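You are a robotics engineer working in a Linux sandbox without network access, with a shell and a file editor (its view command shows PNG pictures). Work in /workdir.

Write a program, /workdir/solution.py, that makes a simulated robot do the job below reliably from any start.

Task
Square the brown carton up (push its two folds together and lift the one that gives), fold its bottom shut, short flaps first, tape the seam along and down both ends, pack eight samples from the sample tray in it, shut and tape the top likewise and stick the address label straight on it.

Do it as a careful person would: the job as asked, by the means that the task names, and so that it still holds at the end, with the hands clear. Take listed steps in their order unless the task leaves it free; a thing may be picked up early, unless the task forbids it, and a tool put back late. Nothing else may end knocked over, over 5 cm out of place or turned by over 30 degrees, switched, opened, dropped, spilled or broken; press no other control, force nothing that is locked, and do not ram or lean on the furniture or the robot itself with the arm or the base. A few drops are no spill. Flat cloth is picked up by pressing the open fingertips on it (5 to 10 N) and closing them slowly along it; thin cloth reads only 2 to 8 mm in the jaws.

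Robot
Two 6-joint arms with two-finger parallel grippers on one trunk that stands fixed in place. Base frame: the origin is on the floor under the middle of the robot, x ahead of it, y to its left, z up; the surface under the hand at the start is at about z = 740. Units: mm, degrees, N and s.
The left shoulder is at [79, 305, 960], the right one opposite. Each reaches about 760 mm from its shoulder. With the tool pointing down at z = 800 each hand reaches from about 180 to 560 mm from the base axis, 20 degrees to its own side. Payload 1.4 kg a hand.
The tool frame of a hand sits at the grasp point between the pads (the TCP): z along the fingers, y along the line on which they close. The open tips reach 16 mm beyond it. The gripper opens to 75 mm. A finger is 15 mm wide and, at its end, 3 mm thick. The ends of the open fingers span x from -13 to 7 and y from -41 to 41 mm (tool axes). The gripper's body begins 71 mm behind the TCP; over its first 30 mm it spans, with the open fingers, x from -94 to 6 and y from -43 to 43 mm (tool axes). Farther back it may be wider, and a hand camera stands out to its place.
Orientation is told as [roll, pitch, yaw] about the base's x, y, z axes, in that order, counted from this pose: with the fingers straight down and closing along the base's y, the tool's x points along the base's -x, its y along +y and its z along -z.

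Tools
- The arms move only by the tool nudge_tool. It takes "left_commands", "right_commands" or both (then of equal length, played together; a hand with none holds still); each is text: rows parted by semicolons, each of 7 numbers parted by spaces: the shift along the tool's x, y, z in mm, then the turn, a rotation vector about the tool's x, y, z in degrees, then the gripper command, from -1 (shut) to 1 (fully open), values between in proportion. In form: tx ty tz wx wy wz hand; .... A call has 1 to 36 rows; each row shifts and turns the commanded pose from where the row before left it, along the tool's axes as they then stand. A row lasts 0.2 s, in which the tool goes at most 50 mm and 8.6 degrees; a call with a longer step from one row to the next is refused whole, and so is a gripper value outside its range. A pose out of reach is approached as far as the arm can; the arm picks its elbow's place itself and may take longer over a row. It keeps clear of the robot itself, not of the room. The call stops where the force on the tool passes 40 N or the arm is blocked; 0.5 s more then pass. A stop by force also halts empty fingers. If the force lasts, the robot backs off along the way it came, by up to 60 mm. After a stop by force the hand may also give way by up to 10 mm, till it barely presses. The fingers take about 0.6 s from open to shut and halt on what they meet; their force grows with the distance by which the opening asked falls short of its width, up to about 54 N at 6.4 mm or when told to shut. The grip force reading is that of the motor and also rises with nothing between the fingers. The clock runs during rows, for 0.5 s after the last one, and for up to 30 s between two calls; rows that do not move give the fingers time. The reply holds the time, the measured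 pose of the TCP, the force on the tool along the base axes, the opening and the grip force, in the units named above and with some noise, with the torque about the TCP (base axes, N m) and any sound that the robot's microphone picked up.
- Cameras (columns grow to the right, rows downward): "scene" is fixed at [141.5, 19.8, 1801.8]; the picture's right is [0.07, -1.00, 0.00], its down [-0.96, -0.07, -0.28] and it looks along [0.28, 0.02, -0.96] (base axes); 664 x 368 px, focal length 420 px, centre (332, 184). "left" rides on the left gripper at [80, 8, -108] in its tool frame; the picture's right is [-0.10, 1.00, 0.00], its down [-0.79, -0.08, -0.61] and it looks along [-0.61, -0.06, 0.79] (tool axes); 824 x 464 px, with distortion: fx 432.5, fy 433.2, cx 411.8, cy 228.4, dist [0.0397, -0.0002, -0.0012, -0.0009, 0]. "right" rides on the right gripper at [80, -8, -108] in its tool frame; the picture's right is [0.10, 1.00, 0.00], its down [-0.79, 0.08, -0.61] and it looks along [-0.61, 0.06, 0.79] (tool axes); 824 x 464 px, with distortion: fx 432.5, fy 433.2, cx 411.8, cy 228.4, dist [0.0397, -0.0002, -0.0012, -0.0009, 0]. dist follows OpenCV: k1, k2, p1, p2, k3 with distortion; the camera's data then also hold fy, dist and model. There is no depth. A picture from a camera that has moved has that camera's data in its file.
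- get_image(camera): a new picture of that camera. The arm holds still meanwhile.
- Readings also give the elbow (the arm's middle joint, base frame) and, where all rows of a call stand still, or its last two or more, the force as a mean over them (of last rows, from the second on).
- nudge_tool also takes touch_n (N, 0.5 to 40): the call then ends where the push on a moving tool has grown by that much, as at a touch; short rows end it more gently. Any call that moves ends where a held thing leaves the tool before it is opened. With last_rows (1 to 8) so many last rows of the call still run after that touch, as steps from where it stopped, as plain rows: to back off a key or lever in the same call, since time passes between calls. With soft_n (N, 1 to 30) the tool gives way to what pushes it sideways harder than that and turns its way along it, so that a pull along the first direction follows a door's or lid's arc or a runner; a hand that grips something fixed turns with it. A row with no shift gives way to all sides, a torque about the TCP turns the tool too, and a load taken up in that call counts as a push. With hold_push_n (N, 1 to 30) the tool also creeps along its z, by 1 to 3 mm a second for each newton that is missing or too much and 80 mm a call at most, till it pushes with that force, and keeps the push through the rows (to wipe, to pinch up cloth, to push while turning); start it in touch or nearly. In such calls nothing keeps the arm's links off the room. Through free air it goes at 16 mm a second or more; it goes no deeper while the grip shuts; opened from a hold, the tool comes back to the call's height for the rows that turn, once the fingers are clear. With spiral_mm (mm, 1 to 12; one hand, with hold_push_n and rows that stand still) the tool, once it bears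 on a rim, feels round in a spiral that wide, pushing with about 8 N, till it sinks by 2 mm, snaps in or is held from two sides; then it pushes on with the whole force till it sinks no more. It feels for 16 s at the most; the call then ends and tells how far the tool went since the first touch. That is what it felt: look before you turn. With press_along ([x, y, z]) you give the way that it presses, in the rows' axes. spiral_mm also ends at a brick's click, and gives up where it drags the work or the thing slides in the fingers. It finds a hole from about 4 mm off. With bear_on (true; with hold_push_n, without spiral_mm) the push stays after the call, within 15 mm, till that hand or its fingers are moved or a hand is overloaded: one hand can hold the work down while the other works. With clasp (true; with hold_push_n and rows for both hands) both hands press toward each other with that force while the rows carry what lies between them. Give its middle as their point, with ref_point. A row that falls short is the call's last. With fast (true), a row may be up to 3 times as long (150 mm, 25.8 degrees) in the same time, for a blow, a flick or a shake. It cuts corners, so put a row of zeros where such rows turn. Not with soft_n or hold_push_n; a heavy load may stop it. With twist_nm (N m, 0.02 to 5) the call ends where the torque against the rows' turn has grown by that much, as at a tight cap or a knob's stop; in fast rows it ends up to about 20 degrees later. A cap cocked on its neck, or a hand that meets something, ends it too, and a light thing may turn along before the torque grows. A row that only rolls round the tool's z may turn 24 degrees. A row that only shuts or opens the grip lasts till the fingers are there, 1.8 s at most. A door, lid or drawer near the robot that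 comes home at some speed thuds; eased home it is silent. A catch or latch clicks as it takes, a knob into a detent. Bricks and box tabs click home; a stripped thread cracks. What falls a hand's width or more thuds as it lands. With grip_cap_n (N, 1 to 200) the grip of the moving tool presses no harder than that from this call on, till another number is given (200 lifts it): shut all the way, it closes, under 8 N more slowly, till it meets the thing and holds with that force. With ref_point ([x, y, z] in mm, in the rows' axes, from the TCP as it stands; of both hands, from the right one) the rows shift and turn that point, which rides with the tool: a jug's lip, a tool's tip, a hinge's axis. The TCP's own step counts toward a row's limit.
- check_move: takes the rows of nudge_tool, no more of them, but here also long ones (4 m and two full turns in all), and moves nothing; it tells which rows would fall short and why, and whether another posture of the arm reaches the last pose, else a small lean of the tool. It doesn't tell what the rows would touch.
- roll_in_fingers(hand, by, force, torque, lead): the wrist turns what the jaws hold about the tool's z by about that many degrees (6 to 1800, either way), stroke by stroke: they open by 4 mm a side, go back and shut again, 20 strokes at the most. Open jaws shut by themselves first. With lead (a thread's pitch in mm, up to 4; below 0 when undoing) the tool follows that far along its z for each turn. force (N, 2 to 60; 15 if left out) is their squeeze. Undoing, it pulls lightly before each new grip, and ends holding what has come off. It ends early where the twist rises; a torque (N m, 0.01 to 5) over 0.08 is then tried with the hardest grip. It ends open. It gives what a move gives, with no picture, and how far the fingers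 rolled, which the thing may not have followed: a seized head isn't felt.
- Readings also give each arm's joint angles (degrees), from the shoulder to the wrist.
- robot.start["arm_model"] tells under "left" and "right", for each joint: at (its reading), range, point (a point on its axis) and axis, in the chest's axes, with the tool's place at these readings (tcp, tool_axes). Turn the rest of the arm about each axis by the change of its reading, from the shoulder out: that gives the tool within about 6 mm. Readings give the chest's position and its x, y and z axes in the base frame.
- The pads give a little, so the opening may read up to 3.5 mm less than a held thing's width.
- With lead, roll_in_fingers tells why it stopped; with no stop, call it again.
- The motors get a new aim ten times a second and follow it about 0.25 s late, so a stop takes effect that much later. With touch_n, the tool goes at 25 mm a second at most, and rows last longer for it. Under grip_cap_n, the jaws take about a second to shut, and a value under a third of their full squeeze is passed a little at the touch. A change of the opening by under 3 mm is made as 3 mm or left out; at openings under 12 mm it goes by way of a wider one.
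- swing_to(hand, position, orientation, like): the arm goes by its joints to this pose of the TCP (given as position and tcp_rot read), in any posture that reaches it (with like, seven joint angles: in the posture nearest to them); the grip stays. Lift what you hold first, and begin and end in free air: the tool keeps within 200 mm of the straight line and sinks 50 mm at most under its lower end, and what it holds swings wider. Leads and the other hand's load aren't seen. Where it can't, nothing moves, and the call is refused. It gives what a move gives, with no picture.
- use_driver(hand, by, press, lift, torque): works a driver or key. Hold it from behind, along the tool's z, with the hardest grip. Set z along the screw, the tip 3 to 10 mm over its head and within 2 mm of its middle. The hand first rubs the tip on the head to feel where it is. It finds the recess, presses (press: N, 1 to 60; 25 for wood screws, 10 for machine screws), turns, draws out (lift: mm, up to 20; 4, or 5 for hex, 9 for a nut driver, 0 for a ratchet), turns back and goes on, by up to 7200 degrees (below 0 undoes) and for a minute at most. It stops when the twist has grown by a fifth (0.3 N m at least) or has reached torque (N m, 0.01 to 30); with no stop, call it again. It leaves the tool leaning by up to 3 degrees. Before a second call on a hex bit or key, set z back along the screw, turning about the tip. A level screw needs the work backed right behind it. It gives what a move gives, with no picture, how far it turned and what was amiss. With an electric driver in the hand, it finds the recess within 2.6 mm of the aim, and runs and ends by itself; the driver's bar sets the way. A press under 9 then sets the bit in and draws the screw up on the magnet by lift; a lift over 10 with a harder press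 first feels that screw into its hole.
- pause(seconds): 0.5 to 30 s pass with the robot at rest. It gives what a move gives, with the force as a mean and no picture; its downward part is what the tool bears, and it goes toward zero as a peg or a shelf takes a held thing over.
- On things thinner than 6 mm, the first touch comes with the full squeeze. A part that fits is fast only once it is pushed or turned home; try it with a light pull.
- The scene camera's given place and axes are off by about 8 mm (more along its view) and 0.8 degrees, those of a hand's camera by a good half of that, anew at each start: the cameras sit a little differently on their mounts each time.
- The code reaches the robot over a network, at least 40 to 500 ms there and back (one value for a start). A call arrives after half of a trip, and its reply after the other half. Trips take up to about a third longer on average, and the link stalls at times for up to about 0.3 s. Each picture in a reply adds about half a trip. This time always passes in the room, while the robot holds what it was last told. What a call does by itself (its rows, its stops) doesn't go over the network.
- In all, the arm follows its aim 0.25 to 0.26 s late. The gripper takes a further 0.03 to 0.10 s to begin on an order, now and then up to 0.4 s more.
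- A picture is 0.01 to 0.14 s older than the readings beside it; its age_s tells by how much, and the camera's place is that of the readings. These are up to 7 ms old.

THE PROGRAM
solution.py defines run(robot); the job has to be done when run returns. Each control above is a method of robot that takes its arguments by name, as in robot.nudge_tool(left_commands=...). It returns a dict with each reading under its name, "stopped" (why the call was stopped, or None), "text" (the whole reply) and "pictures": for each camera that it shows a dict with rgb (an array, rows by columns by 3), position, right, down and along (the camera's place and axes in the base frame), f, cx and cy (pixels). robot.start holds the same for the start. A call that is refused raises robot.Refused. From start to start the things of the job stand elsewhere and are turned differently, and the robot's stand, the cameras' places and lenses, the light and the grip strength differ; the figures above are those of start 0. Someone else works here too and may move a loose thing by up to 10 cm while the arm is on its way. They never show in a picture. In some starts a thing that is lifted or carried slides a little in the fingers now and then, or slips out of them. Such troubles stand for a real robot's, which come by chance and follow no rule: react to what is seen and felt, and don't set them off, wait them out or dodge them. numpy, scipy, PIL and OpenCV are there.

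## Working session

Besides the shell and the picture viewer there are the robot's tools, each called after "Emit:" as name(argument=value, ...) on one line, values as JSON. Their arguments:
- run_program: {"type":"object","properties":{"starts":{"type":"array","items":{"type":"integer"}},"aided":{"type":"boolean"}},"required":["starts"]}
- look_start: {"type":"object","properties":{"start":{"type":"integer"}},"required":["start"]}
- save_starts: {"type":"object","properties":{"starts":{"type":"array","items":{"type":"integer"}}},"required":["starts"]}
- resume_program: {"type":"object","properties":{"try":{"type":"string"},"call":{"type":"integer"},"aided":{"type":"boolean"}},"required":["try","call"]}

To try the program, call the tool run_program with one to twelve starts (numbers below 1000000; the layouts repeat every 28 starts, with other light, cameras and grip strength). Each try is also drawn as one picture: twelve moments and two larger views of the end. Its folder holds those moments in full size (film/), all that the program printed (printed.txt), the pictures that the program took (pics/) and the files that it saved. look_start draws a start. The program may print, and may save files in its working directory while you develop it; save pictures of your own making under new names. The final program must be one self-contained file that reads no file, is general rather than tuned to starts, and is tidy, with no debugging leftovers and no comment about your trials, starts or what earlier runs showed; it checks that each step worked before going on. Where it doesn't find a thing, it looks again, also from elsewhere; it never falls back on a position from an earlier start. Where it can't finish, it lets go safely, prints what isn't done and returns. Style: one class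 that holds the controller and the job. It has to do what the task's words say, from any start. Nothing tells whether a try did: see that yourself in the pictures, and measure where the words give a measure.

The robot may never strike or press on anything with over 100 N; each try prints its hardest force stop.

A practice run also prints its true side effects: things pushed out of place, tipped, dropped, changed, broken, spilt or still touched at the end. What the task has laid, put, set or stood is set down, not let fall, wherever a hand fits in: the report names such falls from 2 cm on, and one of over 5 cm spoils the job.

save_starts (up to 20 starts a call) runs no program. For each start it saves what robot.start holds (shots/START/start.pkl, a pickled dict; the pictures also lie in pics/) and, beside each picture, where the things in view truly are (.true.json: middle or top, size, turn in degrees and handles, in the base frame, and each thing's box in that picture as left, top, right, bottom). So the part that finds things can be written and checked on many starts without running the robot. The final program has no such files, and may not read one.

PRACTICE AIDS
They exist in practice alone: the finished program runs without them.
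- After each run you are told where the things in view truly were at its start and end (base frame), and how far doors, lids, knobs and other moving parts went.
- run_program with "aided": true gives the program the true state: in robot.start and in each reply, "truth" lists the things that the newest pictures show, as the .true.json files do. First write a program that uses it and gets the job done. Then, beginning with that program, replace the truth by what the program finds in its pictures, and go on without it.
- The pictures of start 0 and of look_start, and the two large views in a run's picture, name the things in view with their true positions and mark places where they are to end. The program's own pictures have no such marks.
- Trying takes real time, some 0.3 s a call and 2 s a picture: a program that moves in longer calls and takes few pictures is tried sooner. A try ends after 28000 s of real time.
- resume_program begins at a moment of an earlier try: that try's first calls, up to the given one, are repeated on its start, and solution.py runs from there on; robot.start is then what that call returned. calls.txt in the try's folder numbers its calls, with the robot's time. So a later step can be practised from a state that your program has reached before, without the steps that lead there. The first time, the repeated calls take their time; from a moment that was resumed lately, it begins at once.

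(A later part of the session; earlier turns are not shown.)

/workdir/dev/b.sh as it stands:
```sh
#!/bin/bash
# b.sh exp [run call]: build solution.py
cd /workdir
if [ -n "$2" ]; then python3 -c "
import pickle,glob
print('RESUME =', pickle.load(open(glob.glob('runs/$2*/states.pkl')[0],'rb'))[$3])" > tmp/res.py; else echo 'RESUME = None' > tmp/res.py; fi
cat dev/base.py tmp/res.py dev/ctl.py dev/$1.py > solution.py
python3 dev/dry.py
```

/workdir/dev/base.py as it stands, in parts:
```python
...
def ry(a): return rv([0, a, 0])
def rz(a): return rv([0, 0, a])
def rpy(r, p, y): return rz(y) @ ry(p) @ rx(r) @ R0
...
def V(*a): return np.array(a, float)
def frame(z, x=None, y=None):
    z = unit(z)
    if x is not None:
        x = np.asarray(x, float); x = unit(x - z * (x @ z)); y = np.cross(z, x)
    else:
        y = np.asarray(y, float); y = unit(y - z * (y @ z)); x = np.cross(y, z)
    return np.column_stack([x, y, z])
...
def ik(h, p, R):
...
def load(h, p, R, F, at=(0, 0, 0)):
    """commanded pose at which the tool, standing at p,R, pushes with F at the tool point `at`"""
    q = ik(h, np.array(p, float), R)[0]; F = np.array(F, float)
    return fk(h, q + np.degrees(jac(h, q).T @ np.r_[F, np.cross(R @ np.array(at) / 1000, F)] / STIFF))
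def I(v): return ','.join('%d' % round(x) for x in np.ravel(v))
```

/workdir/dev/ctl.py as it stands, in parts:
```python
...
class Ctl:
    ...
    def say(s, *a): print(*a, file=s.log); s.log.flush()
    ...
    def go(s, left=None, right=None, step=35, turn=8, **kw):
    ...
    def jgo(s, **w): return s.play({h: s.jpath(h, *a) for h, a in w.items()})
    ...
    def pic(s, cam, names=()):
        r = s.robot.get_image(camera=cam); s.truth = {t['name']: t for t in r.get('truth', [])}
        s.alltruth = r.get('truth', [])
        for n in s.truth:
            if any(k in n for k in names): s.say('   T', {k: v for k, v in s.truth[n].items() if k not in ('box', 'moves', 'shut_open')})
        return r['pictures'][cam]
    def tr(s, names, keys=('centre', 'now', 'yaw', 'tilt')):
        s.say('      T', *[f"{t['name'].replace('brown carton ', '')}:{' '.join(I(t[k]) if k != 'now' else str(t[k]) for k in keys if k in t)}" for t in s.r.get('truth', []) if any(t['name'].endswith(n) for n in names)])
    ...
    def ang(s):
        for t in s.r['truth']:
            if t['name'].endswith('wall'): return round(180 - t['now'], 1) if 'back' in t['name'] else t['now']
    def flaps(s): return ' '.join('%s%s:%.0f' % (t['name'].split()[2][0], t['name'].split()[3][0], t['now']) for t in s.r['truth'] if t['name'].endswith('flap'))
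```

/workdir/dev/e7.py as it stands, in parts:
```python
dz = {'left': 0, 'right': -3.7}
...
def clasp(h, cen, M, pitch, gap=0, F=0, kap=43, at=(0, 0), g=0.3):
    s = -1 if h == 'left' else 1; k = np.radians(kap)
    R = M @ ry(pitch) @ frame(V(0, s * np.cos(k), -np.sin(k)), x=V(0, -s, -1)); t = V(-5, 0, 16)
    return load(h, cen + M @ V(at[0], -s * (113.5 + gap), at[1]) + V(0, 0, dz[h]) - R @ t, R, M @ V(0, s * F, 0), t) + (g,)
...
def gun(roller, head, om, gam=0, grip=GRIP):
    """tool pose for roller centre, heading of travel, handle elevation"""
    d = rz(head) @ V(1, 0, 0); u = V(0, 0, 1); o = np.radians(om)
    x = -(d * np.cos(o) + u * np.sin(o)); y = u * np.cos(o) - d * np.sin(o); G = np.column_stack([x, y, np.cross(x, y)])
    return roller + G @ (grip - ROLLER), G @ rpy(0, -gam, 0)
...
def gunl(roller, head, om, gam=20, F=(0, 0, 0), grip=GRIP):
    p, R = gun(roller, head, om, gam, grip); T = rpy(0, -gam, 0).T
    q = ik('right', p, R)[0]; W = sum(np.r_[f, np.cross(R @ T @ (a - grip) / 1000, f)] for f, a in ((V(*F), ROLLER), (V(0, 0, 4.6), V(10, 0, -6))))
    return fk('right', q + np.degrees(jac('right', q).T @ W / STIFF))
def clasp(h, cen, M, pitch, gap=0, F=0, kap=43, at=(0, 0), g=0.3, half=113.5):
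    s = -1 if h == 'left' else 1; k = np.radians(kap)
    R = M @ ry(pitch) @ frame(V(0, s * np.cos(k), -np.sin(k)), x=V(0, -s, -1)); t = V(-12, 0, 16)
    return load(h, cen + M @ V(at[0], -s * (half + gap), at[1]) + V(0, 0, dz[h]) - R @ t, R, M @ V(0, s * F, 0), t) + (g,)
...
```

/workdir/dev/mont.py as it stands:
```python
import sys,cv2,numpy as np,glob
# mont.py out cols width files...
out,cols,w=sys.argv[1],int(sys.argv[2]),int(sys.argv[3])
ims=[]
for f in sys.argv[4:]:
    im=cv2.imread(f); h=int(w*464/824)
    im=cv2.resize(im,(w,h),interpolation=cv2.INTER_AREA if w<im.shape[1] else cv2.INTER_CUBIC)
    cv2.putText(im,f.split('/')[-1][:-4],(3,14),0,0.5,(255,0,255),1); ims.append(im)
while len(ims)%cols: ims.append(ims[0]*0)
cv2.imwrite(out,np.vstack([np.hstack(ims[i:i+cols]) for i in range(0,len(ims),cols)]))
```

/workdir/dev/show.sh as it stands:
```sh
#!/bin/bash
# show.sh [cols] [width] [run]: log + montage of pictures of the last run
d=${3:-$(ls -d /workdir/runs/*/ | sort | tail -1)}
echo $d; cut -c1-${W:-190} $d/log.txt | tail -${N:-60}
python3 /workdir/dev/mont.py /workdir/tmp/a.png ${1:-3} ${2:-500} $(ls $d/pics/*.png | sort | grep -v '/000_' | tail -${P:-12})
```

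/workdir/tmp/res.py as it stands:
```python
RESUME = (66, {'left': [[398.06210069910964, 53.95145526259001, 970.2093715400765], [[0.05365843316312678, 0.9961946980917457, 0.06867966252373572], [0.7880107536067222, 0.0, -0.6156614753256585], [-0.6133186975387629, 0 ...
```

```bash
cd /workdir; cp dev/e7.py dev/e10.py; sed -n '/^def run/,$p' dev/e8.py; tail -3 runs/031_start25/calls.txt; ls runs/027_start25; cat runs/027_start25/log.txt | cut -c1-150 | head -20
```

```text
def run(robot):
    c = Ctl(robot); c.quiet = True
    for tgt, R, d in (((350, -380, 790), rpy(0, -15, 0), 260), ((450, -380, 790), rpy(0, -15, 0), 260), ((555, -400, 790), rpy(0, -25, 0), 220), ((555, -400, 790), rpy(35, -30, 0), 220), ((555, -400, 790), rpy(-35, -30, 0), 220),
                      ((330, -380, 780), rpy(40, -10, 0), 240), ((330, -380, 780), rpy(-45, -10, 0), 240)):
        c.jgo(right=(*c.view('right', tgt, R, d, 15), 1)); c.pic('right', ['gun'] if d == 240 else [])
74 194.9 s nudge_tool
75 197.8 s nudge_tool
76 198.0 s get_image
calls.txt
data.pkl
film
film.png
log.txt
pics
printed.txt
solution.py
states.pkl
#1 r 310,-385,922 0,-19,0 e -2,0,0 0,1,0 F -1,1,-1 w53 
#3 r 332,-384,772 0,-20,0 e 0,1,0 0,0,0 F -1,0,1 w53 
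#4 r 331,-385,771 0,-20,0 e -1,0,-1 0,0,0 F -2,0,1 w22 
      T red tape gun:426,-367,774 0 0 332,-384,774
#5 r 320,-383,808 0,-17,0 e -12,2,-4 0,3,0 F 0,1,-6 w22 
      T red tape gun:413,-365,805 -1 3 319,-381,810
#6 r 322,-385,1019 0,-18,0 e -10,0,-3 0,2,0 F -2,1,-5 w22 
      T red tape gun:411,-366,1017 0 3 318,-382,1021
#7 r 405,-136,1026 52,56,-56 e 1,-2,-11 -1,4,-2 F 0,0,-2 w22 
      T red tape gun:459,-150,958 -18 88 406,-135,1035
[  1.6   0.3 132.9  -2.5  33.6 115.3] [0.02, 0.3, 0.0]
#8 l 402,12,948 0,-40,-80 e -2,2,0 0,0,0 F -1,0,0 w0 
```

View /workdir/tmp/a.png

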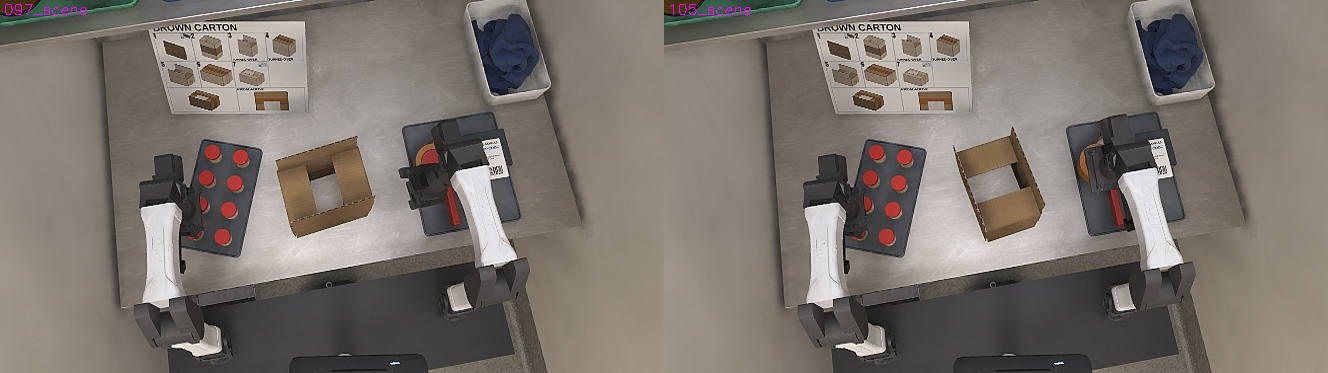

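```bash
cd /workdir; sed -n '/^def run/,$p' runs/029_start25/solution.py; sed -n '/^def run/,$p' runs/027_start25/solution.py; ls runs/022_start25/pics/*.png runs/023_start25/pics/*.png
```

```text
def run(robot):
    c = Ctl(robot); hd = 180
    def st(): c.tr(['gun', 'carton'], ('centre', 'yaw', 'tilt', 'handles'))
    def G(s, z, om, F=0): return gunl(V(min(510, 490 - 2.2 * (om - 60)), -105, 756 + z) + s * rz(hd)[:, 0], hd, om, 20, (0, 0, -F))
    for om in (60, 90, 112, 40):
        c.quiet = True; c.go(right=G(0, 15, om)); c.quiet = False
        c.go(right=G(0, -3, om, 16), step=4); st(); c.robot.pause(seconds=2)
        c.go(right=G(50, -3, om, 14), step=5); c.pic('left'); st()
        c.go(right=G(50, 25, om), step=5); c.pic('left'); st()
def run(robot):
    c = Ctl(robot); gam = 20
    R = rpy(0, -gam, 0); p = V(332, -385, 772)
    def st(): c.tr(['gun'], ('centre', 'yaw', 'tilt', 'handles'))
    c.go(right=[(p + V(-20, 0, 150), R, 0.4)]); c.pic('right')
    c.go(right=[(p, R, 0.4)], step=15); c.go(right=[(p, R, -1)] * 5); st()
    c.go(right=[(p + V(0, 0, 40), R, -1)], step=10); st()
    c.go(right=[(p + V(0, 0, 250), R, -1)], step=20); st()
    c.jgo(right=gun(V(480, -150, 830), 168, 60, gam)); st(); c.say(c.q('right'), c.r['right_torque'])
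    c.jgo(left=(*c.view('left', (440, -150, 830), rpy(0, -40, -80), 330, 15), -1)); c.pic('left'); c.pic('right'); c.pic('scene')
runs/022_start25/pics/000_left.png
runs/022_start25/pics/000_right.png
runs/022_start25/pics/000_scene.png
runs/022_start25/pics/002_right.png
runs/022_start25/pics/004_right.png
runs/022_start25/pics/007_right.png
runs/022_start25/pics/009_right.png
runs/022_start25/pics/012_right.png
runs/022_start25/pics/014_right.png
runs/022_start25/pics/018_right.png
runs/023_start25/pics/038_scene.png
```

```bash
cd /workdir; python3 dev/mont.py tmp/a.png 2 824 runs/022_start25/pics/00[479]_right.png runs/022_start25/pics/012_right.png; ls runs/027_start25/pics/*.png runs/029_start25/pics/*.png
```

```text
runs/027_start25/pics/000_left.png
runs/027_start25/pics/000_right.png
runs/027_start25/pics/000_scene.png
runs/027_start25/pics/002_right.png
runs/027_start25/pics/012_left.png
runs/027_start25/pics/013_right.png
runs/027_start25/pics/014_scene.png
runs/029_start25/pics/019_left.png
runs/029_start25/pics/026_left.png
runs/029_start25/pics/028_left.png
runs/029_start25/pics/035_left.png
runs/029_start25/pics/038_left.png
runs/029_start25/pics/045_left.png
runs/029_start25/pics/047_left.png
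runs/029_start25/pics/054_left.png
runs/029_start25/pics/057_left.png
```

View /workdir/tmp/a.png

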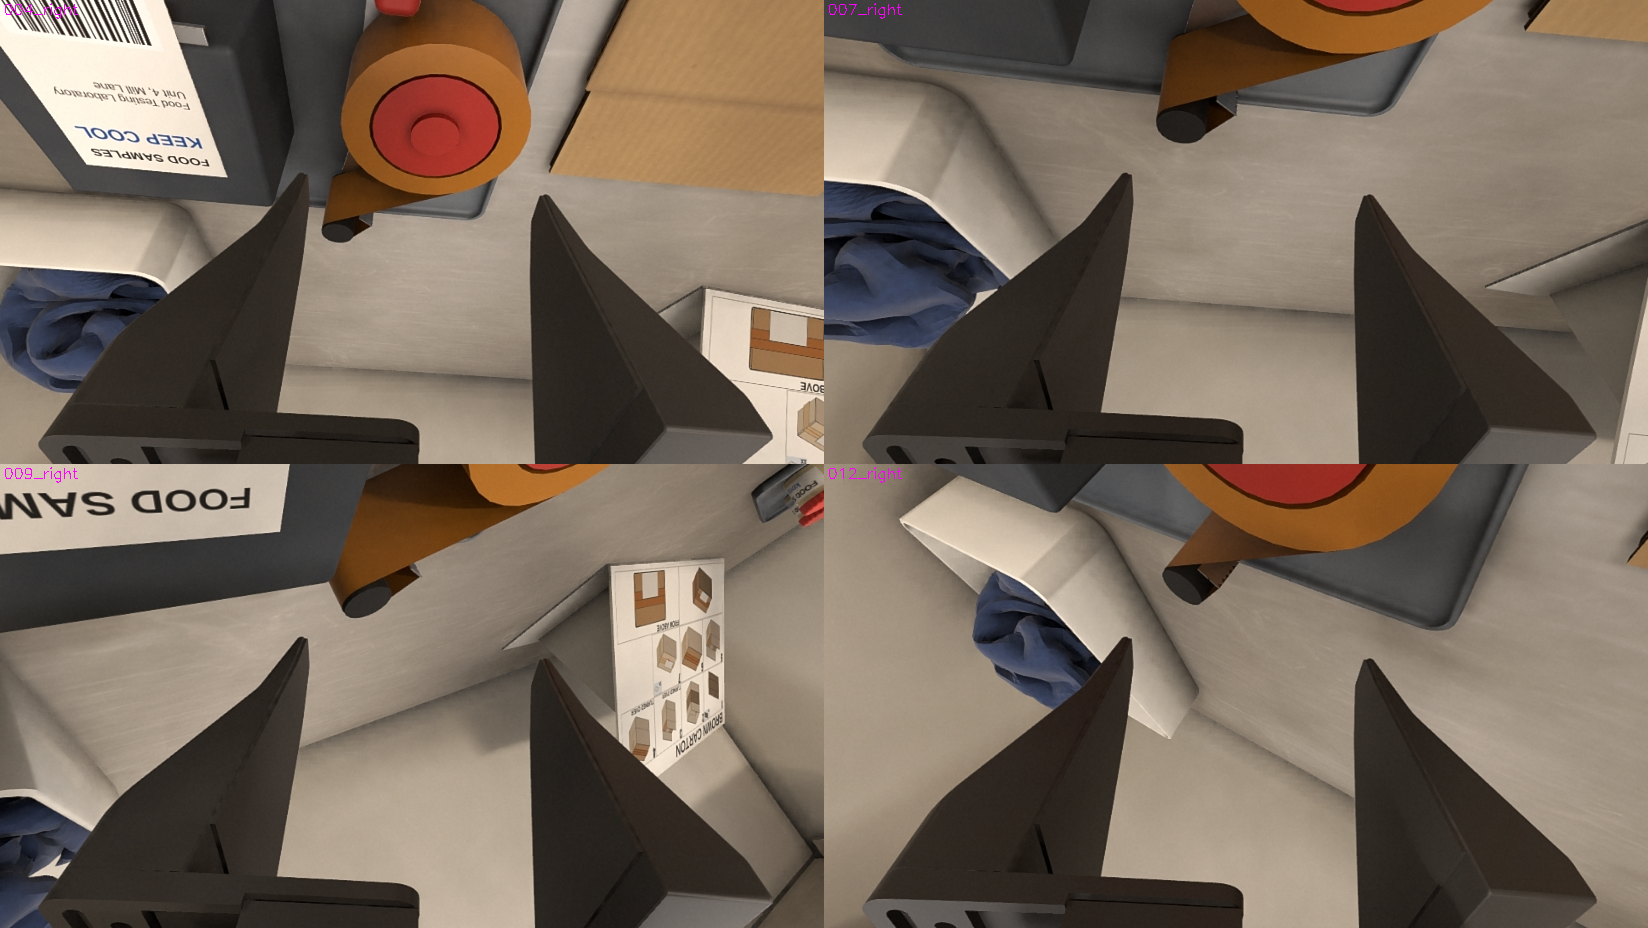

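```bash
cd /workdir; python3 dev/mont.py tmp/a.png 2 824 runs/027_start25/pics/012_left.png runs/027_start25/pics/013_right.png runs/029_start25/pics/026_left.png runs/029_start25/pics/035_left.png
```

```text
(no output)
```

View /workdir/tmp/a.png

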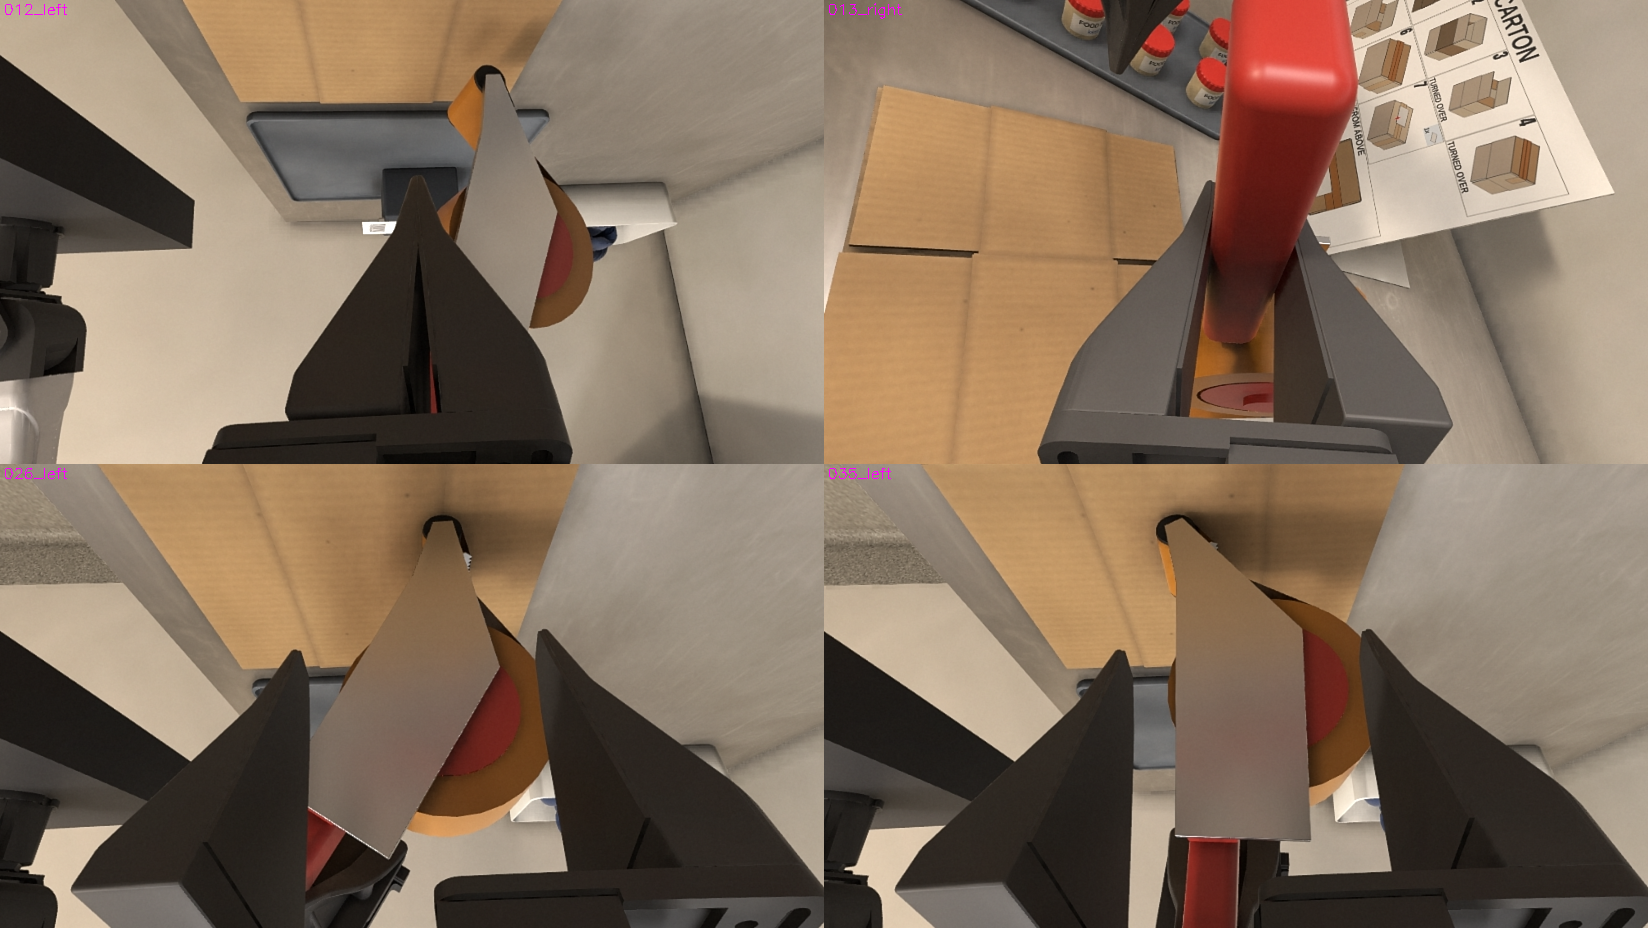

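```bash
cd /workdir
(cat dev/h.py; cat <<'EOF'
def run(robot):
    c = Ctl(robot); HS = ('left', 'right'); C = V(421, -53, 927); M = rz(11.3)
    def st(): c.say(c.ang(), c.flaps()); c.tr(['inside', 'gun'], ('top', 'yaw', 'handles'))
    def P(h, a, r=52, off=6, lean=38):
        s = -1 if h == 'left' else 1; k = np.radians(lean); a = np.radians(a)
        R = M @ ry(-15) @ frame(V(0, s * np.sin(k), -np.cos(k)), x=V(0, -s, -1))
        return (C + M @ V(0, s * (-75 + r * np.sin(a) - off * np.cos(a)), dz[h] + r * np.cos(a) + off * np.sin(a)) - R @ V(-3, 0, 16), R, -1)
    def both(A, **k): return c.go(**{h: [P(h, a, **k) for a in A] for h in HS}, step=8)
    c.quiet = True; c.jgo(**{h: P(h, -35) for h in HS}); c.pic('scene'); c.quiet = False
    both(np.linspace(-5, 100, 10)); st(); c.r = c.robot.pause(seconds=20); st(); c.quiet = True
    both(np.linspace(100, -5, 10)); st()
    RL = M @ rpy(0, -30, 0)
    def hold(z): return (C + M @ V(-80, 0, z) - RL @ V(6, 0, 16), RL, 1)
    c.jgo(right=(V(330, -300, 1000), rpy(0, -20, 0), 0.4), left=hold(70)); st(); c.quiet = False
    c.go(left=hold(2), step=6); st(); c.quiet = True
    R = rpy(0, -15, 0); p = V(332, -385, 772)
    c.go(right=[(p + V(-20, 0, 120), R, 0.4), (p, R, 0.4)], step=20); c.go(right=[(p, R, -1)] * 3, grip_cap_n=200)
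    c.go(right=[(p + V(0, 0, 250), R, -1)], step=20)
    def G(s, z, om, F=(0, 0, 0)): return gunl(C + M @ V(s, 0, z + 3.5 - 6), 191.3, om, 15, M @ V(*F))
    c.go(right=[(V(380, -330, 1100), G(140, 30, 70)[1], -1)], step=20)
    c.go(right=G(140, 40, 65)); c.quiet = False; c.go(right=G(137, -50, 75), step=10); st()
    c.pic('left'); c.pic('scene', ['gun'])
EOF
) > dev/e7.py; dev/b.sh e7 031 76
```

```text
DRY FAIL RuntimeError('UNREACH right 2/14 [ 342.3 -373.2 1038.7] [ 14.5  -0.3 -10.9] [-21.1  17.2  72.4  92.7  75.7 -10.5] -4.7') [204]
```

```bash
cd /workdir; python3 - <<'EOF'
s=open('dev/e7.py').read()
s=s.replace("c.go(right=[(V(380, -330, 1100), G(140, 30, 70)[1], -1)], step=20)\n    c.go(right=G(140, 40, 65))","c.jgo(right=gun(V(560, -220, 980), 175, 55, 15)); c.jgo(right=G(137, 30, 55))")
open('dev/e7.py','w').write(s)
EOF
dev/b.sh e7 031 76
cat > tmp/t.py <<'EOF'
exec(open('/workdir/dev/base.py').read()); exec(open('/workdir/dev/h.py').read())
C = V(421, -53, 927); M = rz(11.3)
for gam in (0,15,30):
  for s,z,F in ((137,30,(0,0,0)),(137,-50,(0,0,0)),(126,-50,(-6,0,0)),(126,0,(-6,0,0)),(113,13,(0,0,-10)),(0,13,(0,0,-10)),(-113,13,(0,0,-10)),(-126,0,(6,0,0)),(-126,-60,(6,0,0))):
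    ok=[om for om in range(-30,120,5) if ik('right',*gunl(C + M @ V(s, 0, z - 2.5), 191.3, om, gam, M @ V(*F)))[1]>0]
    print(gam,s,z,ok[:1],ok[-1:],len(ok), *[I(ik('right',*gunl(C + M @ V(s, 0, z - 2.5), 191.3, om, gam, M @ V(*F)))[0]) for om in ok[:1]+ok[-1:]])
EOF
python3 tmp/t.py
```

```text
DRY FAIL RuntimeError('UNREACH right 9/10 [ 520.   -33.5 1121.9] [ 57.9  69.2 -22.4] [11.2 64.3 14.  85.  11.4 89.1] -1.4') [204]
0 137 30 [] [] 0
0 137 -50 [] [] 0
0 126 -50 [] [] 0
0 126 0 [] [] 0
0 113 13 [] [] 0
0 0 13 [] [] 0
0 -113 13 [] [] 0
0 -126 0 [] [] 0
0 -126 -60 [] [] 0
15 137 30 [0] [65] 14 11,20,145,-78,15,89 11,45,33,74,12,89
15 137 -50 [5] [70] 14 11,34,144,-87,15,89 11,48,47,64,11,89
15 126 -50 [5] [75] 15 11,33,147,-87,10,90 11,56,30,85,10,94
15 126 0 [0] [70] 15 11,26,148,-87,10,90 11,49,33,84,10,94
15 113 13 [-5] [70] 16 11,30,152,-87,15,98 11,45,38,79,19,91
15 0 13 [20] [85] 14 11,-25,160,-15,16,96 11,34,55,86,19,88
15 -113 13 [30] [95] 14 11,-60,158,31,17,95 11,18,80,86,19,87
15 -126 0 [30] [100] 15 11,-67,160,19,17,85 11,20,80,83,10,85
15 -126 -60 [40] [110] 15 11,-52,163,11,16,84 11,33,79,82,10,85
30 137 30 [0] [60] 13 12,13,155,-83,31,89 12,30,52,63,27,91
30 137 -50 [10] [70] 13 12,21,153,-79,31,89 12,44,43,69,27,91
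30 126 -50 [10] [70] 13 13,20,156,-78,26,91 12,40,51,74,25,95
30 126 0 [5] [65] 13 13,12,157,-77,26,90 12,34,51,74,25,95
30 113 13 [0] [65] 14 13,17,162,-78,31,97 12,32,53,73,34,93
30 0 13 [20] [80] 13 13,-43,163,0,33,97 12,27,56,87,34,91
30 -113 13 [25] [85] 13 17,-82,159,44,37,100 12,6,83,84,34,91
30 -126 0 [30] [95] 14 17,-79,155,30,38,91 12,16,74,84,26,87
30 -126 -60 [40] [105] 14 15,-67,159,24,35,90 12,28,74,83,25,87
```

```bash
cd /workdir; sed -i 's/G(137, -50, 75)/G(137, -40, 70)/' dev/e7.py; dev/b.sh e7 031 76
```

```text
dry ok
```

Emit:
resume_program(try="031_start25", call=76, aided=true)

```text
start 25: the program ran to its end; ended at 262 s after 15 calls; force stops 0; side effects: fs gun is still touched; picture: runs/032_start25/film.png
truly, at the start (base frame, mm): brown carton middle [400.0, -1.0, 742.0], turned -90.0 degrees; sample middle [501.0, 221.0, 768.0], turned 72.0 degrees; brown carton inside top [350.0, -1.0, 818.0], turned -90.0 degrees; sample middle [457.0, 327.0, 768.0], turned 68.0 degrees; sample middle [383.0, 354.0, 768.0], turned 82.0 degrees; sample middle [575.0, 195.0, 768.0], turned 58.0 degrees; sample middle [355.0, 275.0, 768.0], turned 75.0 degrees; sample middle [428.0, 248.0, 768.0], turned 61.0 degrees; sample middle [530.0, 300.0, 768.0], turned 79.0 degrees; sample middle [603.0, 274.0, 768.0], turned 65.0 degrees; address label middle [435.0, -514.0, 820.0], turned -90.0 degrees; brown carton front bottom flap middle [306.0, -1.0, 742.0], turned to 0.0 degrees (shut 90.0, open 0.0); brown carton left bottom flap middle [310.0, 34.0, 748.0], turned to 0.0 degrees (shut 90.0, open 0.0); brown carton back bottom flap middle [306.0, -151.0, 751.0], turned to 0.0 degrees (shut 90.0, open 0.0); brown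 carton left wall middle [400.0, 34.0, 748.0], turned to 2.0 degrees (shut 90.0, open 0.0); sample tray middle [479.0, 274.0, 746.0], turned 70.0 degrees
truly, at the end (base frame, mm): brown carton middle [420.0, -69.0, 871.0], turned -138.0 degrees; sample middle [501.0, 221.0, 768.0], turned 72.0 degrees; brown carton inside top [471.0, -127.0, 921.0], turned -138.0 degrees; sample middle [457.0, 327.0, 768.0], turned 68.0 degrees; sample middle [383.0, 354.0, 768.0], turned 82.0 degrees; sample middle [575.0, 195.0, 768.0], turned 58.0 degrees; sample middle [355.0, 275.0, 768.0], turned 75.0 degrees; sample middle [428.0, 248.0, 768.0], turned 61.0 degrees; sample middle [530.0, 300.0, 768.0], turned 79.0 degrees; sample middle [603.0, 274.0, 768.0], turned 65.0 degrees; address label middle [435.0, -514.0, 820.0], turned -90.0 degrees; brown carton front bottom flap middle [422.0, -72.0, 965.0], turned to 5.4 degrees (shut 90.0, open 0.0); red tape gun middle [552.0, -23.0, 1046.0], turned 14.0 degrees; brown carton right bottom flap middle [415.0, -179.0, 924.0], turned to 88.7 degrees (shut 90.0, open 0.0); brown carton right wall middle [385.0, -203.0, 871.0], turned to 87.4 degrees (shut 90.0, open 0.0); brown carton front top flap middle [420.0, -69.0, 778.0], turned to 0.3 degrees (shut 90.0, open 0.0)
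truly, parts that move: brown carton front bottom flap turns from 90 (shut) to 0 (open) degrees: 0 at the start, -1.5 to 15.5 on the way, 5.4 at the end; brown carton left bottom flap turns from 90 (shut) to 0 (open) degrees: 0 at the start, 0 to 90 on the way, 88.9 at the end; brown carton back bottom flap turns from 90 (shut) to 0 (open) degrees: 0 at the start, -1.5 to 90.3 on the way, 51.4 at the end; brown carton left wall turns from 90 (shut) to 0 (open) degrees: 2 at the start, 2 to 87.4 on the way, 87.4 at the end; brown carton right bottom flap turns from 90 (shut) to 0 (open) degrees: 89.2 at the start, 88.7 to 90 on the way, 88.7 at the end; brown carton right wall turns from 90 (shut) to 0 (open) degrees: 87.4 at the start, 87.4 to 87.4 on the way, 87.4 at the end; brown carton back wall turns from 90 (shut) to 0 (open) degrees: 92.6 at the start, 92.6 to 92.6 on the way, 92.6 at the end; brown carton right top flap turns from 90 (shut) to 0 (open) degrees: -0 at the start, -0 to -0 on the way, -0 at the end
```

```bash
cd /workdir; W=230 P=2 dev/show.sh 2 824
```

```text
/workdir/runs/032_start25/
#79 l 415,6,936 20,-31,-87 e 4,25,2 5,-1,4 F -2,12,13 w0 
#79 r 445,-105,937 -22,-30,112 e 19,-18,7 -5,-5,-3 F -2,-11,15 w0 
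87.4 bb:90 fb:16 lb:90 rb:90
      T inside:428,-79,919 -168
87.4 bb:90 fb:15 lb:90 rb:90
      T inside:428,-80,919 -168
87.4 bb:50 fb:6 lb:89 rb:90
      T inside:435,-123,928 -163
87.4 bb:51 fb:6 rb:89
      T inside:440,-186,921 174
#83 l 339,-68,945 1,-30,11 e -1,1,0 0,0,0 F 2,-2,2 w75 
87.4 bb:51 fb:6 rb:89 rt:-0
      T
#89 r 508,-36,1118 57,65,-24 e 4,0,-12 -3,2,-1 F -4,1,-5 w22 
87.4 fb:5 rb:89 ft:0
      T inside:471,-127,921 -138 red tape gun:14 505,-34,1128
   T {'name': 'red tape gun', 'centre': [552.0, -23.0, 1046.0], 'size': [307.0, 125.0, 58.0], 'yaw': 14.0, 'tilt': 90, 'foot_top_z': [880.0, 1212.0], 'handles': [[505.0, -34.0, 1128.0]]}
```

View /workdir/tmp/a.png

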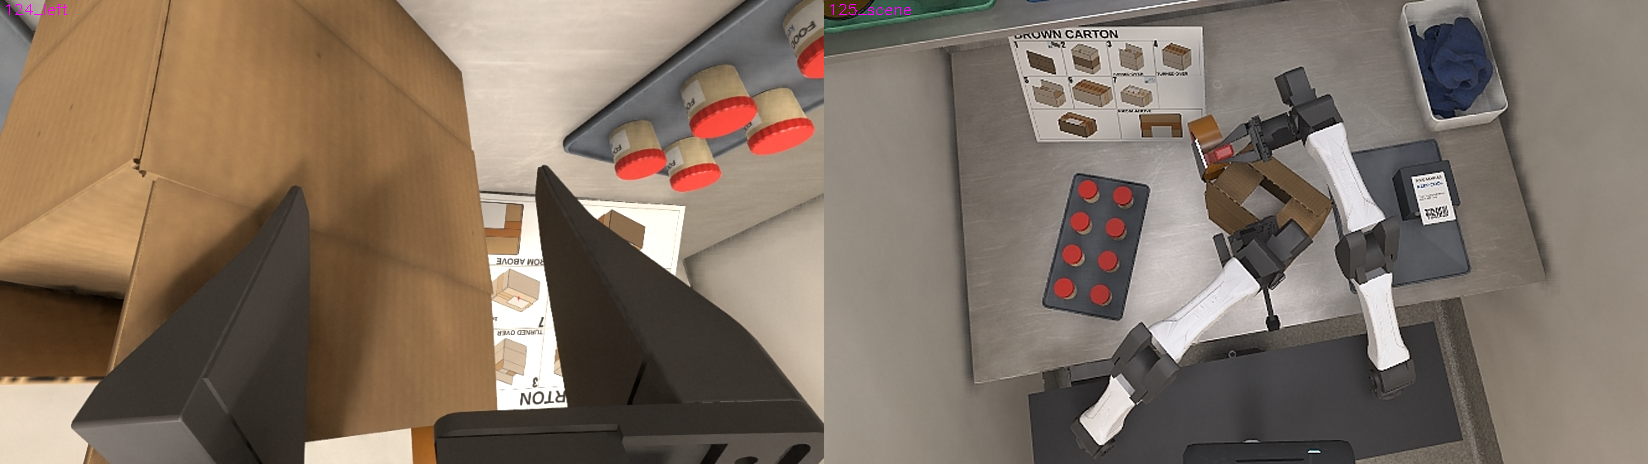

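```bash
cd /workdir; ls runs/032_start25/pics/*.png | tail -4; python3 - <<'EOF'
import pickle,cv2,glob
d=pickle.load(open('runs/032_start25/data.pkl','rb'))
for cmd,r in d[:2]:
    print(r['left_position'],r['right_position'],[(t['name'][13:],t.get('centre') or t.get('top'),t.get('now',t.get('yaw'))) for t in r.get('truth',[]) if 'carton' in t['name']])
f=sorted(glob.glob('runs/032_start25/pics/*scene.png'))[-2]
im=cv2.imread(f)[60:300,150:500]; cv2.imwrite('tmp/a.png',cv2.resize(im,None,fx=3,fy=3,interpolation=cv2.INTER_CUBIC))
EOF
```

```text
runs/032_start25/pics/107_scene.png
runs/032_start25/pics/109_scene.png
runs/032_start25/pics/124_left.png
runs/032_start25/pics/125_scene.png
[393.9, 65.5, 978.2] [443.9, -172.6, 973.2] [('', [406.0, 22.0, 871.0], -169.0), ('inside', [421.0, -53.0, 921.0], -169.0), ('back bottom flap', [430.0, -130.0, 965.0], -1.4), ('front bottom flap', [406.0, 23.0, 965.0], -0.4), ('back wall', [430.0, -129.0, 871.0], 92.6), ('left bottom flap', [490.0, -38.0, 926.0], 85.7), ('right bottom flap', [346.0, -69.0, 924.0], 88.8)]
[415.5, 2.9, 938.9] [447.1, -101.2, 942.4] [('', [412.0, -3.0, 871.0], -168.0), ('inside', [428.0, -79.0, 919.0], -168.0), ('back bottom flap', [430.0, -119.0, 924.0], 90.3), ('front bottom flap', [415.0, -15.0, 963.0], 15.5), ('left bottom flap', [497.0, -64.0, 921.0], 90.0), ('back wall', [437.0, -155.0, 867.0], 92.6), ('right bottom flap', [353.0, -97.0, 921.0], 90.0)]
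```

View /workdir/tmp/a.png

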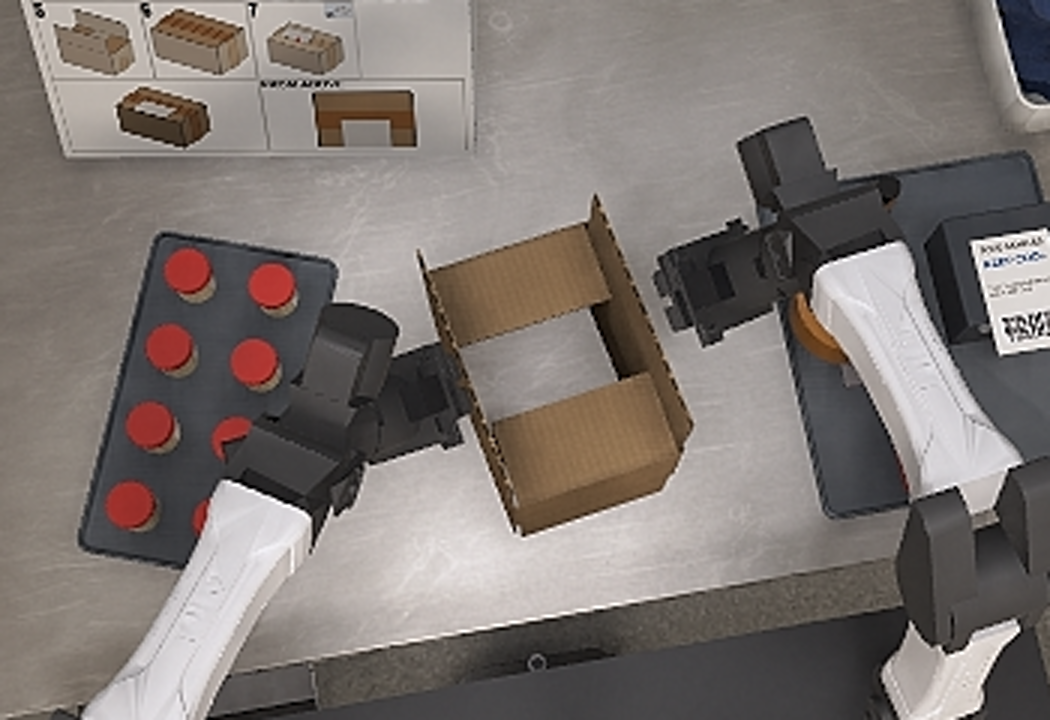

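```bash
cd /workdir
(cat dev/h.py; cat <<'EOF'
def run(robot):
    c = Ctl(robot); HS = ('left', 'right'); C = V(421, -53, 927); M = rz(11.3)
    def st(): c.say(c.ang(), c.flaps()); c.tr(['inside', 'gun'], ('top', 'yaw', 'handles'))
    def P(h, a, F=0, r=58, off=6, lean=42):
        s = -1 if h == 'left' else 1; k = np.radians(lean); a = np.radians(a); t = V(-5, 0, 16)
        R = M @ ry(-15) @ frame(V(0, s * np.sin(k), -np.cos(k)), x=V(0, -s, -1))
        return load(h, C + M @ V(0, s * (-75 + r * np.sin(a) - off * np.cos(a)), dz[h] + r * np.cos(a) + off * np.sin(a)) - R @ t, R, M @ V(0, s * np.cos(a), -np.sin(a)) * F, t) + (-1,)
    def B(h, gap, F=0): return clasp(h, C - V(0, 0, 22), M, -15, gap, F, half=78.5, g=0.6)
    c.quiet = True; c.jgo(left=B('left', 30), right=P('right', -35)); c.pic('scene')
    for a, b in (HS[::-1], HS):
        c.go(**{a: [B(a, 25), P(a, -25)], b: [B(b, 25), B(b, 1)]}, step=15)
        A = np.linspace(0, 90, 10); f = lambda t: 6 * min(t / 15, 1); c.quiet = False
        for part in (A[:4], A[4:]):
            c.go(**{a: [P(a, t, f(t)) for t in part], b: [B(b, 0, f(t) * np.cos(np.radians(t))) for t in part]}, step=12); st()
        c.quiet = True; c.go(**{a: [P(a, t) for t in (80, 60, 40, 10, -25)], b: B(b, 3)}, step=20); st()
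    RL = M @ rpy(0, -30, 0)
    def hold(z, y=0): return (C + M @ V(-80, y, z) - RL @ V(6, 0, 16), RL, 1)
    c.jgo(right=(V(400, -300, 1000), rpy(0, -20, 40), 0.4), left=hold(80, 150)); c.go(left=hold(70)); st(); c.quiet = False
    c.go(left=hold(0), step=6); st(); c.pic('left'); c.pic('scene')
EOF
) > dev/e7.py; dev/b.sh e7 031 76
```

```text
dry ok
```

Emit:
resume_program(try="031_start25", call=76, aided=true)

```text
start 25: the program ran to its end; ended at 235 s after 15 calls; force stops 0; side effects: fs carton front bottom is still touched; picture: runs/033_start25/film.png
truly, at the start (base frame, mm): brown carton middle [400.0, -1.0, 742.0], turned -90.0 degrees; sample middle [501.0, 221.0, 768.0], turned 72.0 degrees; brown carton inside top [350.0, -1.0, 818.0], turned -90.0 degrees; sample middle [457.0, 327.0, 768.0], turned 68.0 degrees; sample middle [383.0, 354.0, 768.0], turned 82.0 degrees; sample middle [575.0, 195.0, 768.0], turned 58.0 degrees; sample middle [355.0, 275.0, 768.0], turned 75.0 degrees; sample middle [428.0, 248.0, 768.0], turned 61.0 degrees; sample middle [530.0, 300.0, 768.0], turned 79.0 degrees; sample middle [603.0, 274.0, 768.0], turned 65.0 degrees; address label middle [435.0, -514.0, 820.0], turned -90.0 degrees; brown carton front bottom flap middle [306.0, -1.0, 742.0], turned to 0.0 degrees (shut 90.0, open 0.0); brown carton left bottom flap middle [310.0, 34.0, 748.0], turned to 0.0 degrees (shut 90.0, open 0.0); brown carton back bottom flap middle [306.0, -151.0, 751.0], turned to 0.0 degrees (shut 90.0, open 0.0); brown carton left wall middle [400.0, 34.0, 748.0], turned to 2.0 degrees (shut 90.0, open 0.0); sample tray middle [479.0, 274.0, 746.0], turned 70.0 degrees
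truly, at the end (base frame, mm): brown carton middle [405.0, -6.0, 871.0], turned -162.0 degrees; sample middle [501.0, 221.0, 768.0], turned 72.0 degrees; brown carton inside top [429.0, -79.0, 921.0], turned -162.0 degrees; sample middle [457.0, 327.0, 768.0], turned 68.0 degrees; sample middle [383.0, 354.0, 768.0], turned 82.0 degrees; sample middle [575.0, 195.0, 768.0], turned 58.0 degrees; sample middle [355.0, 275.0, 768.0], turned 75.0 degrees; sample middle [428.0, 248.0, 768.0], turned 61.0 degrees; sample middle [530.0, 300.0, 768.0], turned 79.0 degrees; sample middle [603.0, 274.0, 768.0], turned 65.0 degrees; address label middle [435.0, -514.0, 820.0], turned -90.0 degrees; brown carton right bottom flap middle [358.0, -103.0, 925.0], turned to 87.3 degrees (shut 90.0, open 0.0); brown carton front bottom flap middle [405.0, -7.0, 965.0], turned to 1.2 degrees (shut 90.0, open 0.0); brown carton right wall middle [322.0, -115.0, 871.0], turned to 89.1 degrees (shut 90.0, open 0.0); brown carton back bottom flap middle [443.0, -127.0, 954.0], turned to 45.1 degrees (shut 90.0, open 0.0); brown carton left bottom flap middle [498.0, -56.0, 926.0], turned to 85.7 degrees (shut 90.0, open 0.0)
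truly, parts that move: brown carton front bottom flap turns from 90 (shut) to 0 (open) degrees: 0 at the start, -0.4 to 12.3 on the way, 1.2 at the end; brown carton left bottom flap turns from 90 (shut) to 0 (open) degrees: 0 at the start, 0 to 90.2 on the way, 85.7 at the end; brown carton back bottom flap turns from 90 (shut) to 0 (open) degrees: 0 at the start, -1.4 to 90.3 on the way, 45.1 at the end; brown carton left wall turns from 90 (shut) to 0 (open) degrees: 2 at the start, 2 to 2 on the way, 2 at the end; brown carton back wall turns from 90 (shut) to 0 (open) degrees: 92.6 at the start, 90.8 to 92.6 on the way, 90.9 at the end; brown carton right bottom flap turns from 90 (shut) to 0 (open) degrees: 88.8 at the start, 87.2 to 90.1 on the way, 87.3 at the end; brown carton right wall turns from 90 (shut) to 0 (open) degrees: 87.4 at the start, 87.4 to 89.2 on the way, 89.1 at the end; brown carton front top flap turns from 90 (shut) to 0 (open) degrees: 0.7 at the start, 0.7 to 1.3 on the way, 1.3 at the end
```

```bash
cd /workdir; W=230 P=2 dev/show.sh 2 700
```

```text
/workdir/runs/033_start25/
#80 l 400,41,909 22,-46,-95 e -4,10,-8 2,2,1 F -1,6,0 w60 
#80 r 432,-123,980 -19,-39,114 e 7,-14,-5 -3,-2,-1 F 4,-7,3 w0 
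87.7 bb:19 fb:5 lb:86 rb:88
      T inside:421,-49,921 -167
#81 l 399,47,906 20,-45,-93 e -2,3,-1 0,1,0 F -1,4,2 w60 
#81 r 424,-91,939 -19,-39,113 e 6,3,12 1,-3,0 F -2,-8,20 w0 
87.8 bb:90 fb:7 rb:90 lb:90
      T inside:420,-44,921 -168
87.5 fb:2 bb:46 lb:87 ft:1
      T inside:422,-47,921 -166
#84 l 403,16,986 19,-39,-91 e -1,15,-5 3,0,2 F -3,8,1 w0 
#84 r 439,-149,902 -21,-45,117 e 3,-10,-7 -3,0,-1 F 0,-7,0 w60 
87.6 fb:6 bb:46 rb:88 lb:86
      T inside:429,-61,936 -167
#85 l 411,10,935 19,-33,-88 e 10,21,9 4,-3,3 F -4,16,21 w0 
#85 r 446,-164,897 -21,-41,115 e 7,-15,-6 -4,-1,-1 F 3,-10,3 w60 
88.1 fb:12 bb:46 lb:86 rb:88
      T inside:435,-74,919 -168
89.2 fb:2 bb:45 rb:87 lb:86
      T inside:431,-61,921 -168
89.1 rb:87 fb:2 bb:45 lb:86
      T inside:429,-77,921 -162
#89 l 339,-67,947 0,-30,11 e -1,2,3 0,0,0 F 1,-3,5 w75 
89.1 rb:87 fb:1 bb:45 lb:86
      T inside:429,-79,921 -162
```

View /workdir/tmp/a.png

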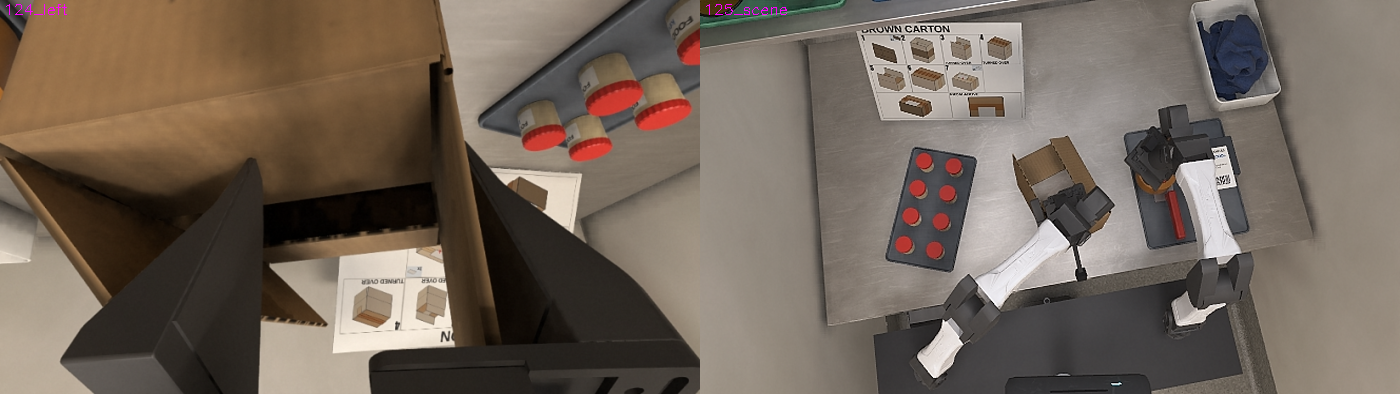

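```bash
cd /workdir; cut -c1-120 runs/026_start25/log.txt; sed -n '/^def run/,$p' runs/026_start25/solution.py; tail -14 runs/026_start25/calls.txt
```

```text
140 lb:134 rb:136 fb:-2 bb:-2 lt:1 87.5 -1,-1,1 0,2,2
  rel rb:82 lb:81 fb:-2 bb:-2 lt:1 87.4
140 lb:136 rb:136 fb:-2 bb:-2 lt:1 87.4 -2,0,2 -2,0,1
  rel rb:82 lb:82 fb:-2 bb:-2 lt:1 87.4
155 lb:148 rb:150 lt:1 fb:-2 bb:-2 87.4 -2,0,1 -3,1,1
  rel rb:89 lb:86 fb:-2 bb:-2 lt:1 87.4
170 lb:163 rb:163 lt:1 fb:-2 bb:-2 87.4 -2,-1,1 -3,1,1
  rel rb:98 lb:98 fb:-2 bb:-2 lt:1 87.4
182 rb:172 lb:172 lt:1 fb:-2 bb:-2 86.7 -1,-2,0 -1,2,1
  rel rb:108 lb:108 fb:-1 bb:-1 lt:1 87.3
      T right wall:426,-141,871 87.3 left wall:401,82,871 87.3 back wall:490,-24,871 92.7
def run(robot):
    c = Ctl(robot); c.quiet = True
    HG = {'left': V(399, 79, 923), 'right': V(422, -139, 923 - 3.7)}
    def P(h, a, r=52, off=4, lean=38):
        s = -1 if h == 'left' else 1; k = np.radians(lean); a = np.radians(a)
        R = ry(-5) @ frame(V(0, s * np.sin(k), -np.cos(k)), x=V(0, -s, -1))
        return (HG[h] + V(0, s * (r * np.sin(a) - off * np.cos(a)), r * np.cos(a) + off * np.sin(a)) - R @ V(-3, 0, 16), R, -1)
    def both(A, **k): return c.go(**{h: [P(h, a, **k) for a in A] for h in HG}, step=8)
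    def both(A, **k): return c.go(**{h: [P(h, a, lean=np.interp(a, [110, 140, 175], [38, 25, 3]), **k) for a in A] for h in HG}, step=8, turn=3)
    c.pic('scene')
    for top, wait in ((140, 25), (140, 0), (155, 0), (170, 0), (182, 0)):
        both(np.linspace(50, top, 10)); c.say(top, c.flaps(), c.ang(), I(c.force('left')), I(c.force('right')))
        if wait: c.r = c.robot.pause(seconds=wait)
        both(np.linspace(top, 50, 10)); c.say('  rel', c.flaps(), c.ang())
    c.tr(['wall']); c.pic('scene'); c.pic('right')
59 123.1 s get_image
60 128.9 s nudge_tool
61 154.6 s pause
62 159.1 s nudge_tool
63 163.6 s nudge_tool
64 168.1 s nudge_tool
65 172.8 s nudge_tool
66 177.5 s nudge_tool
67 182.7 s nudge_tool
68 187.8 s nudge_tool
69 193.1 s nudge_tool
70 198.4 s nudge_tool
71 198.6 s get_image
72 198.9 s get_image
```

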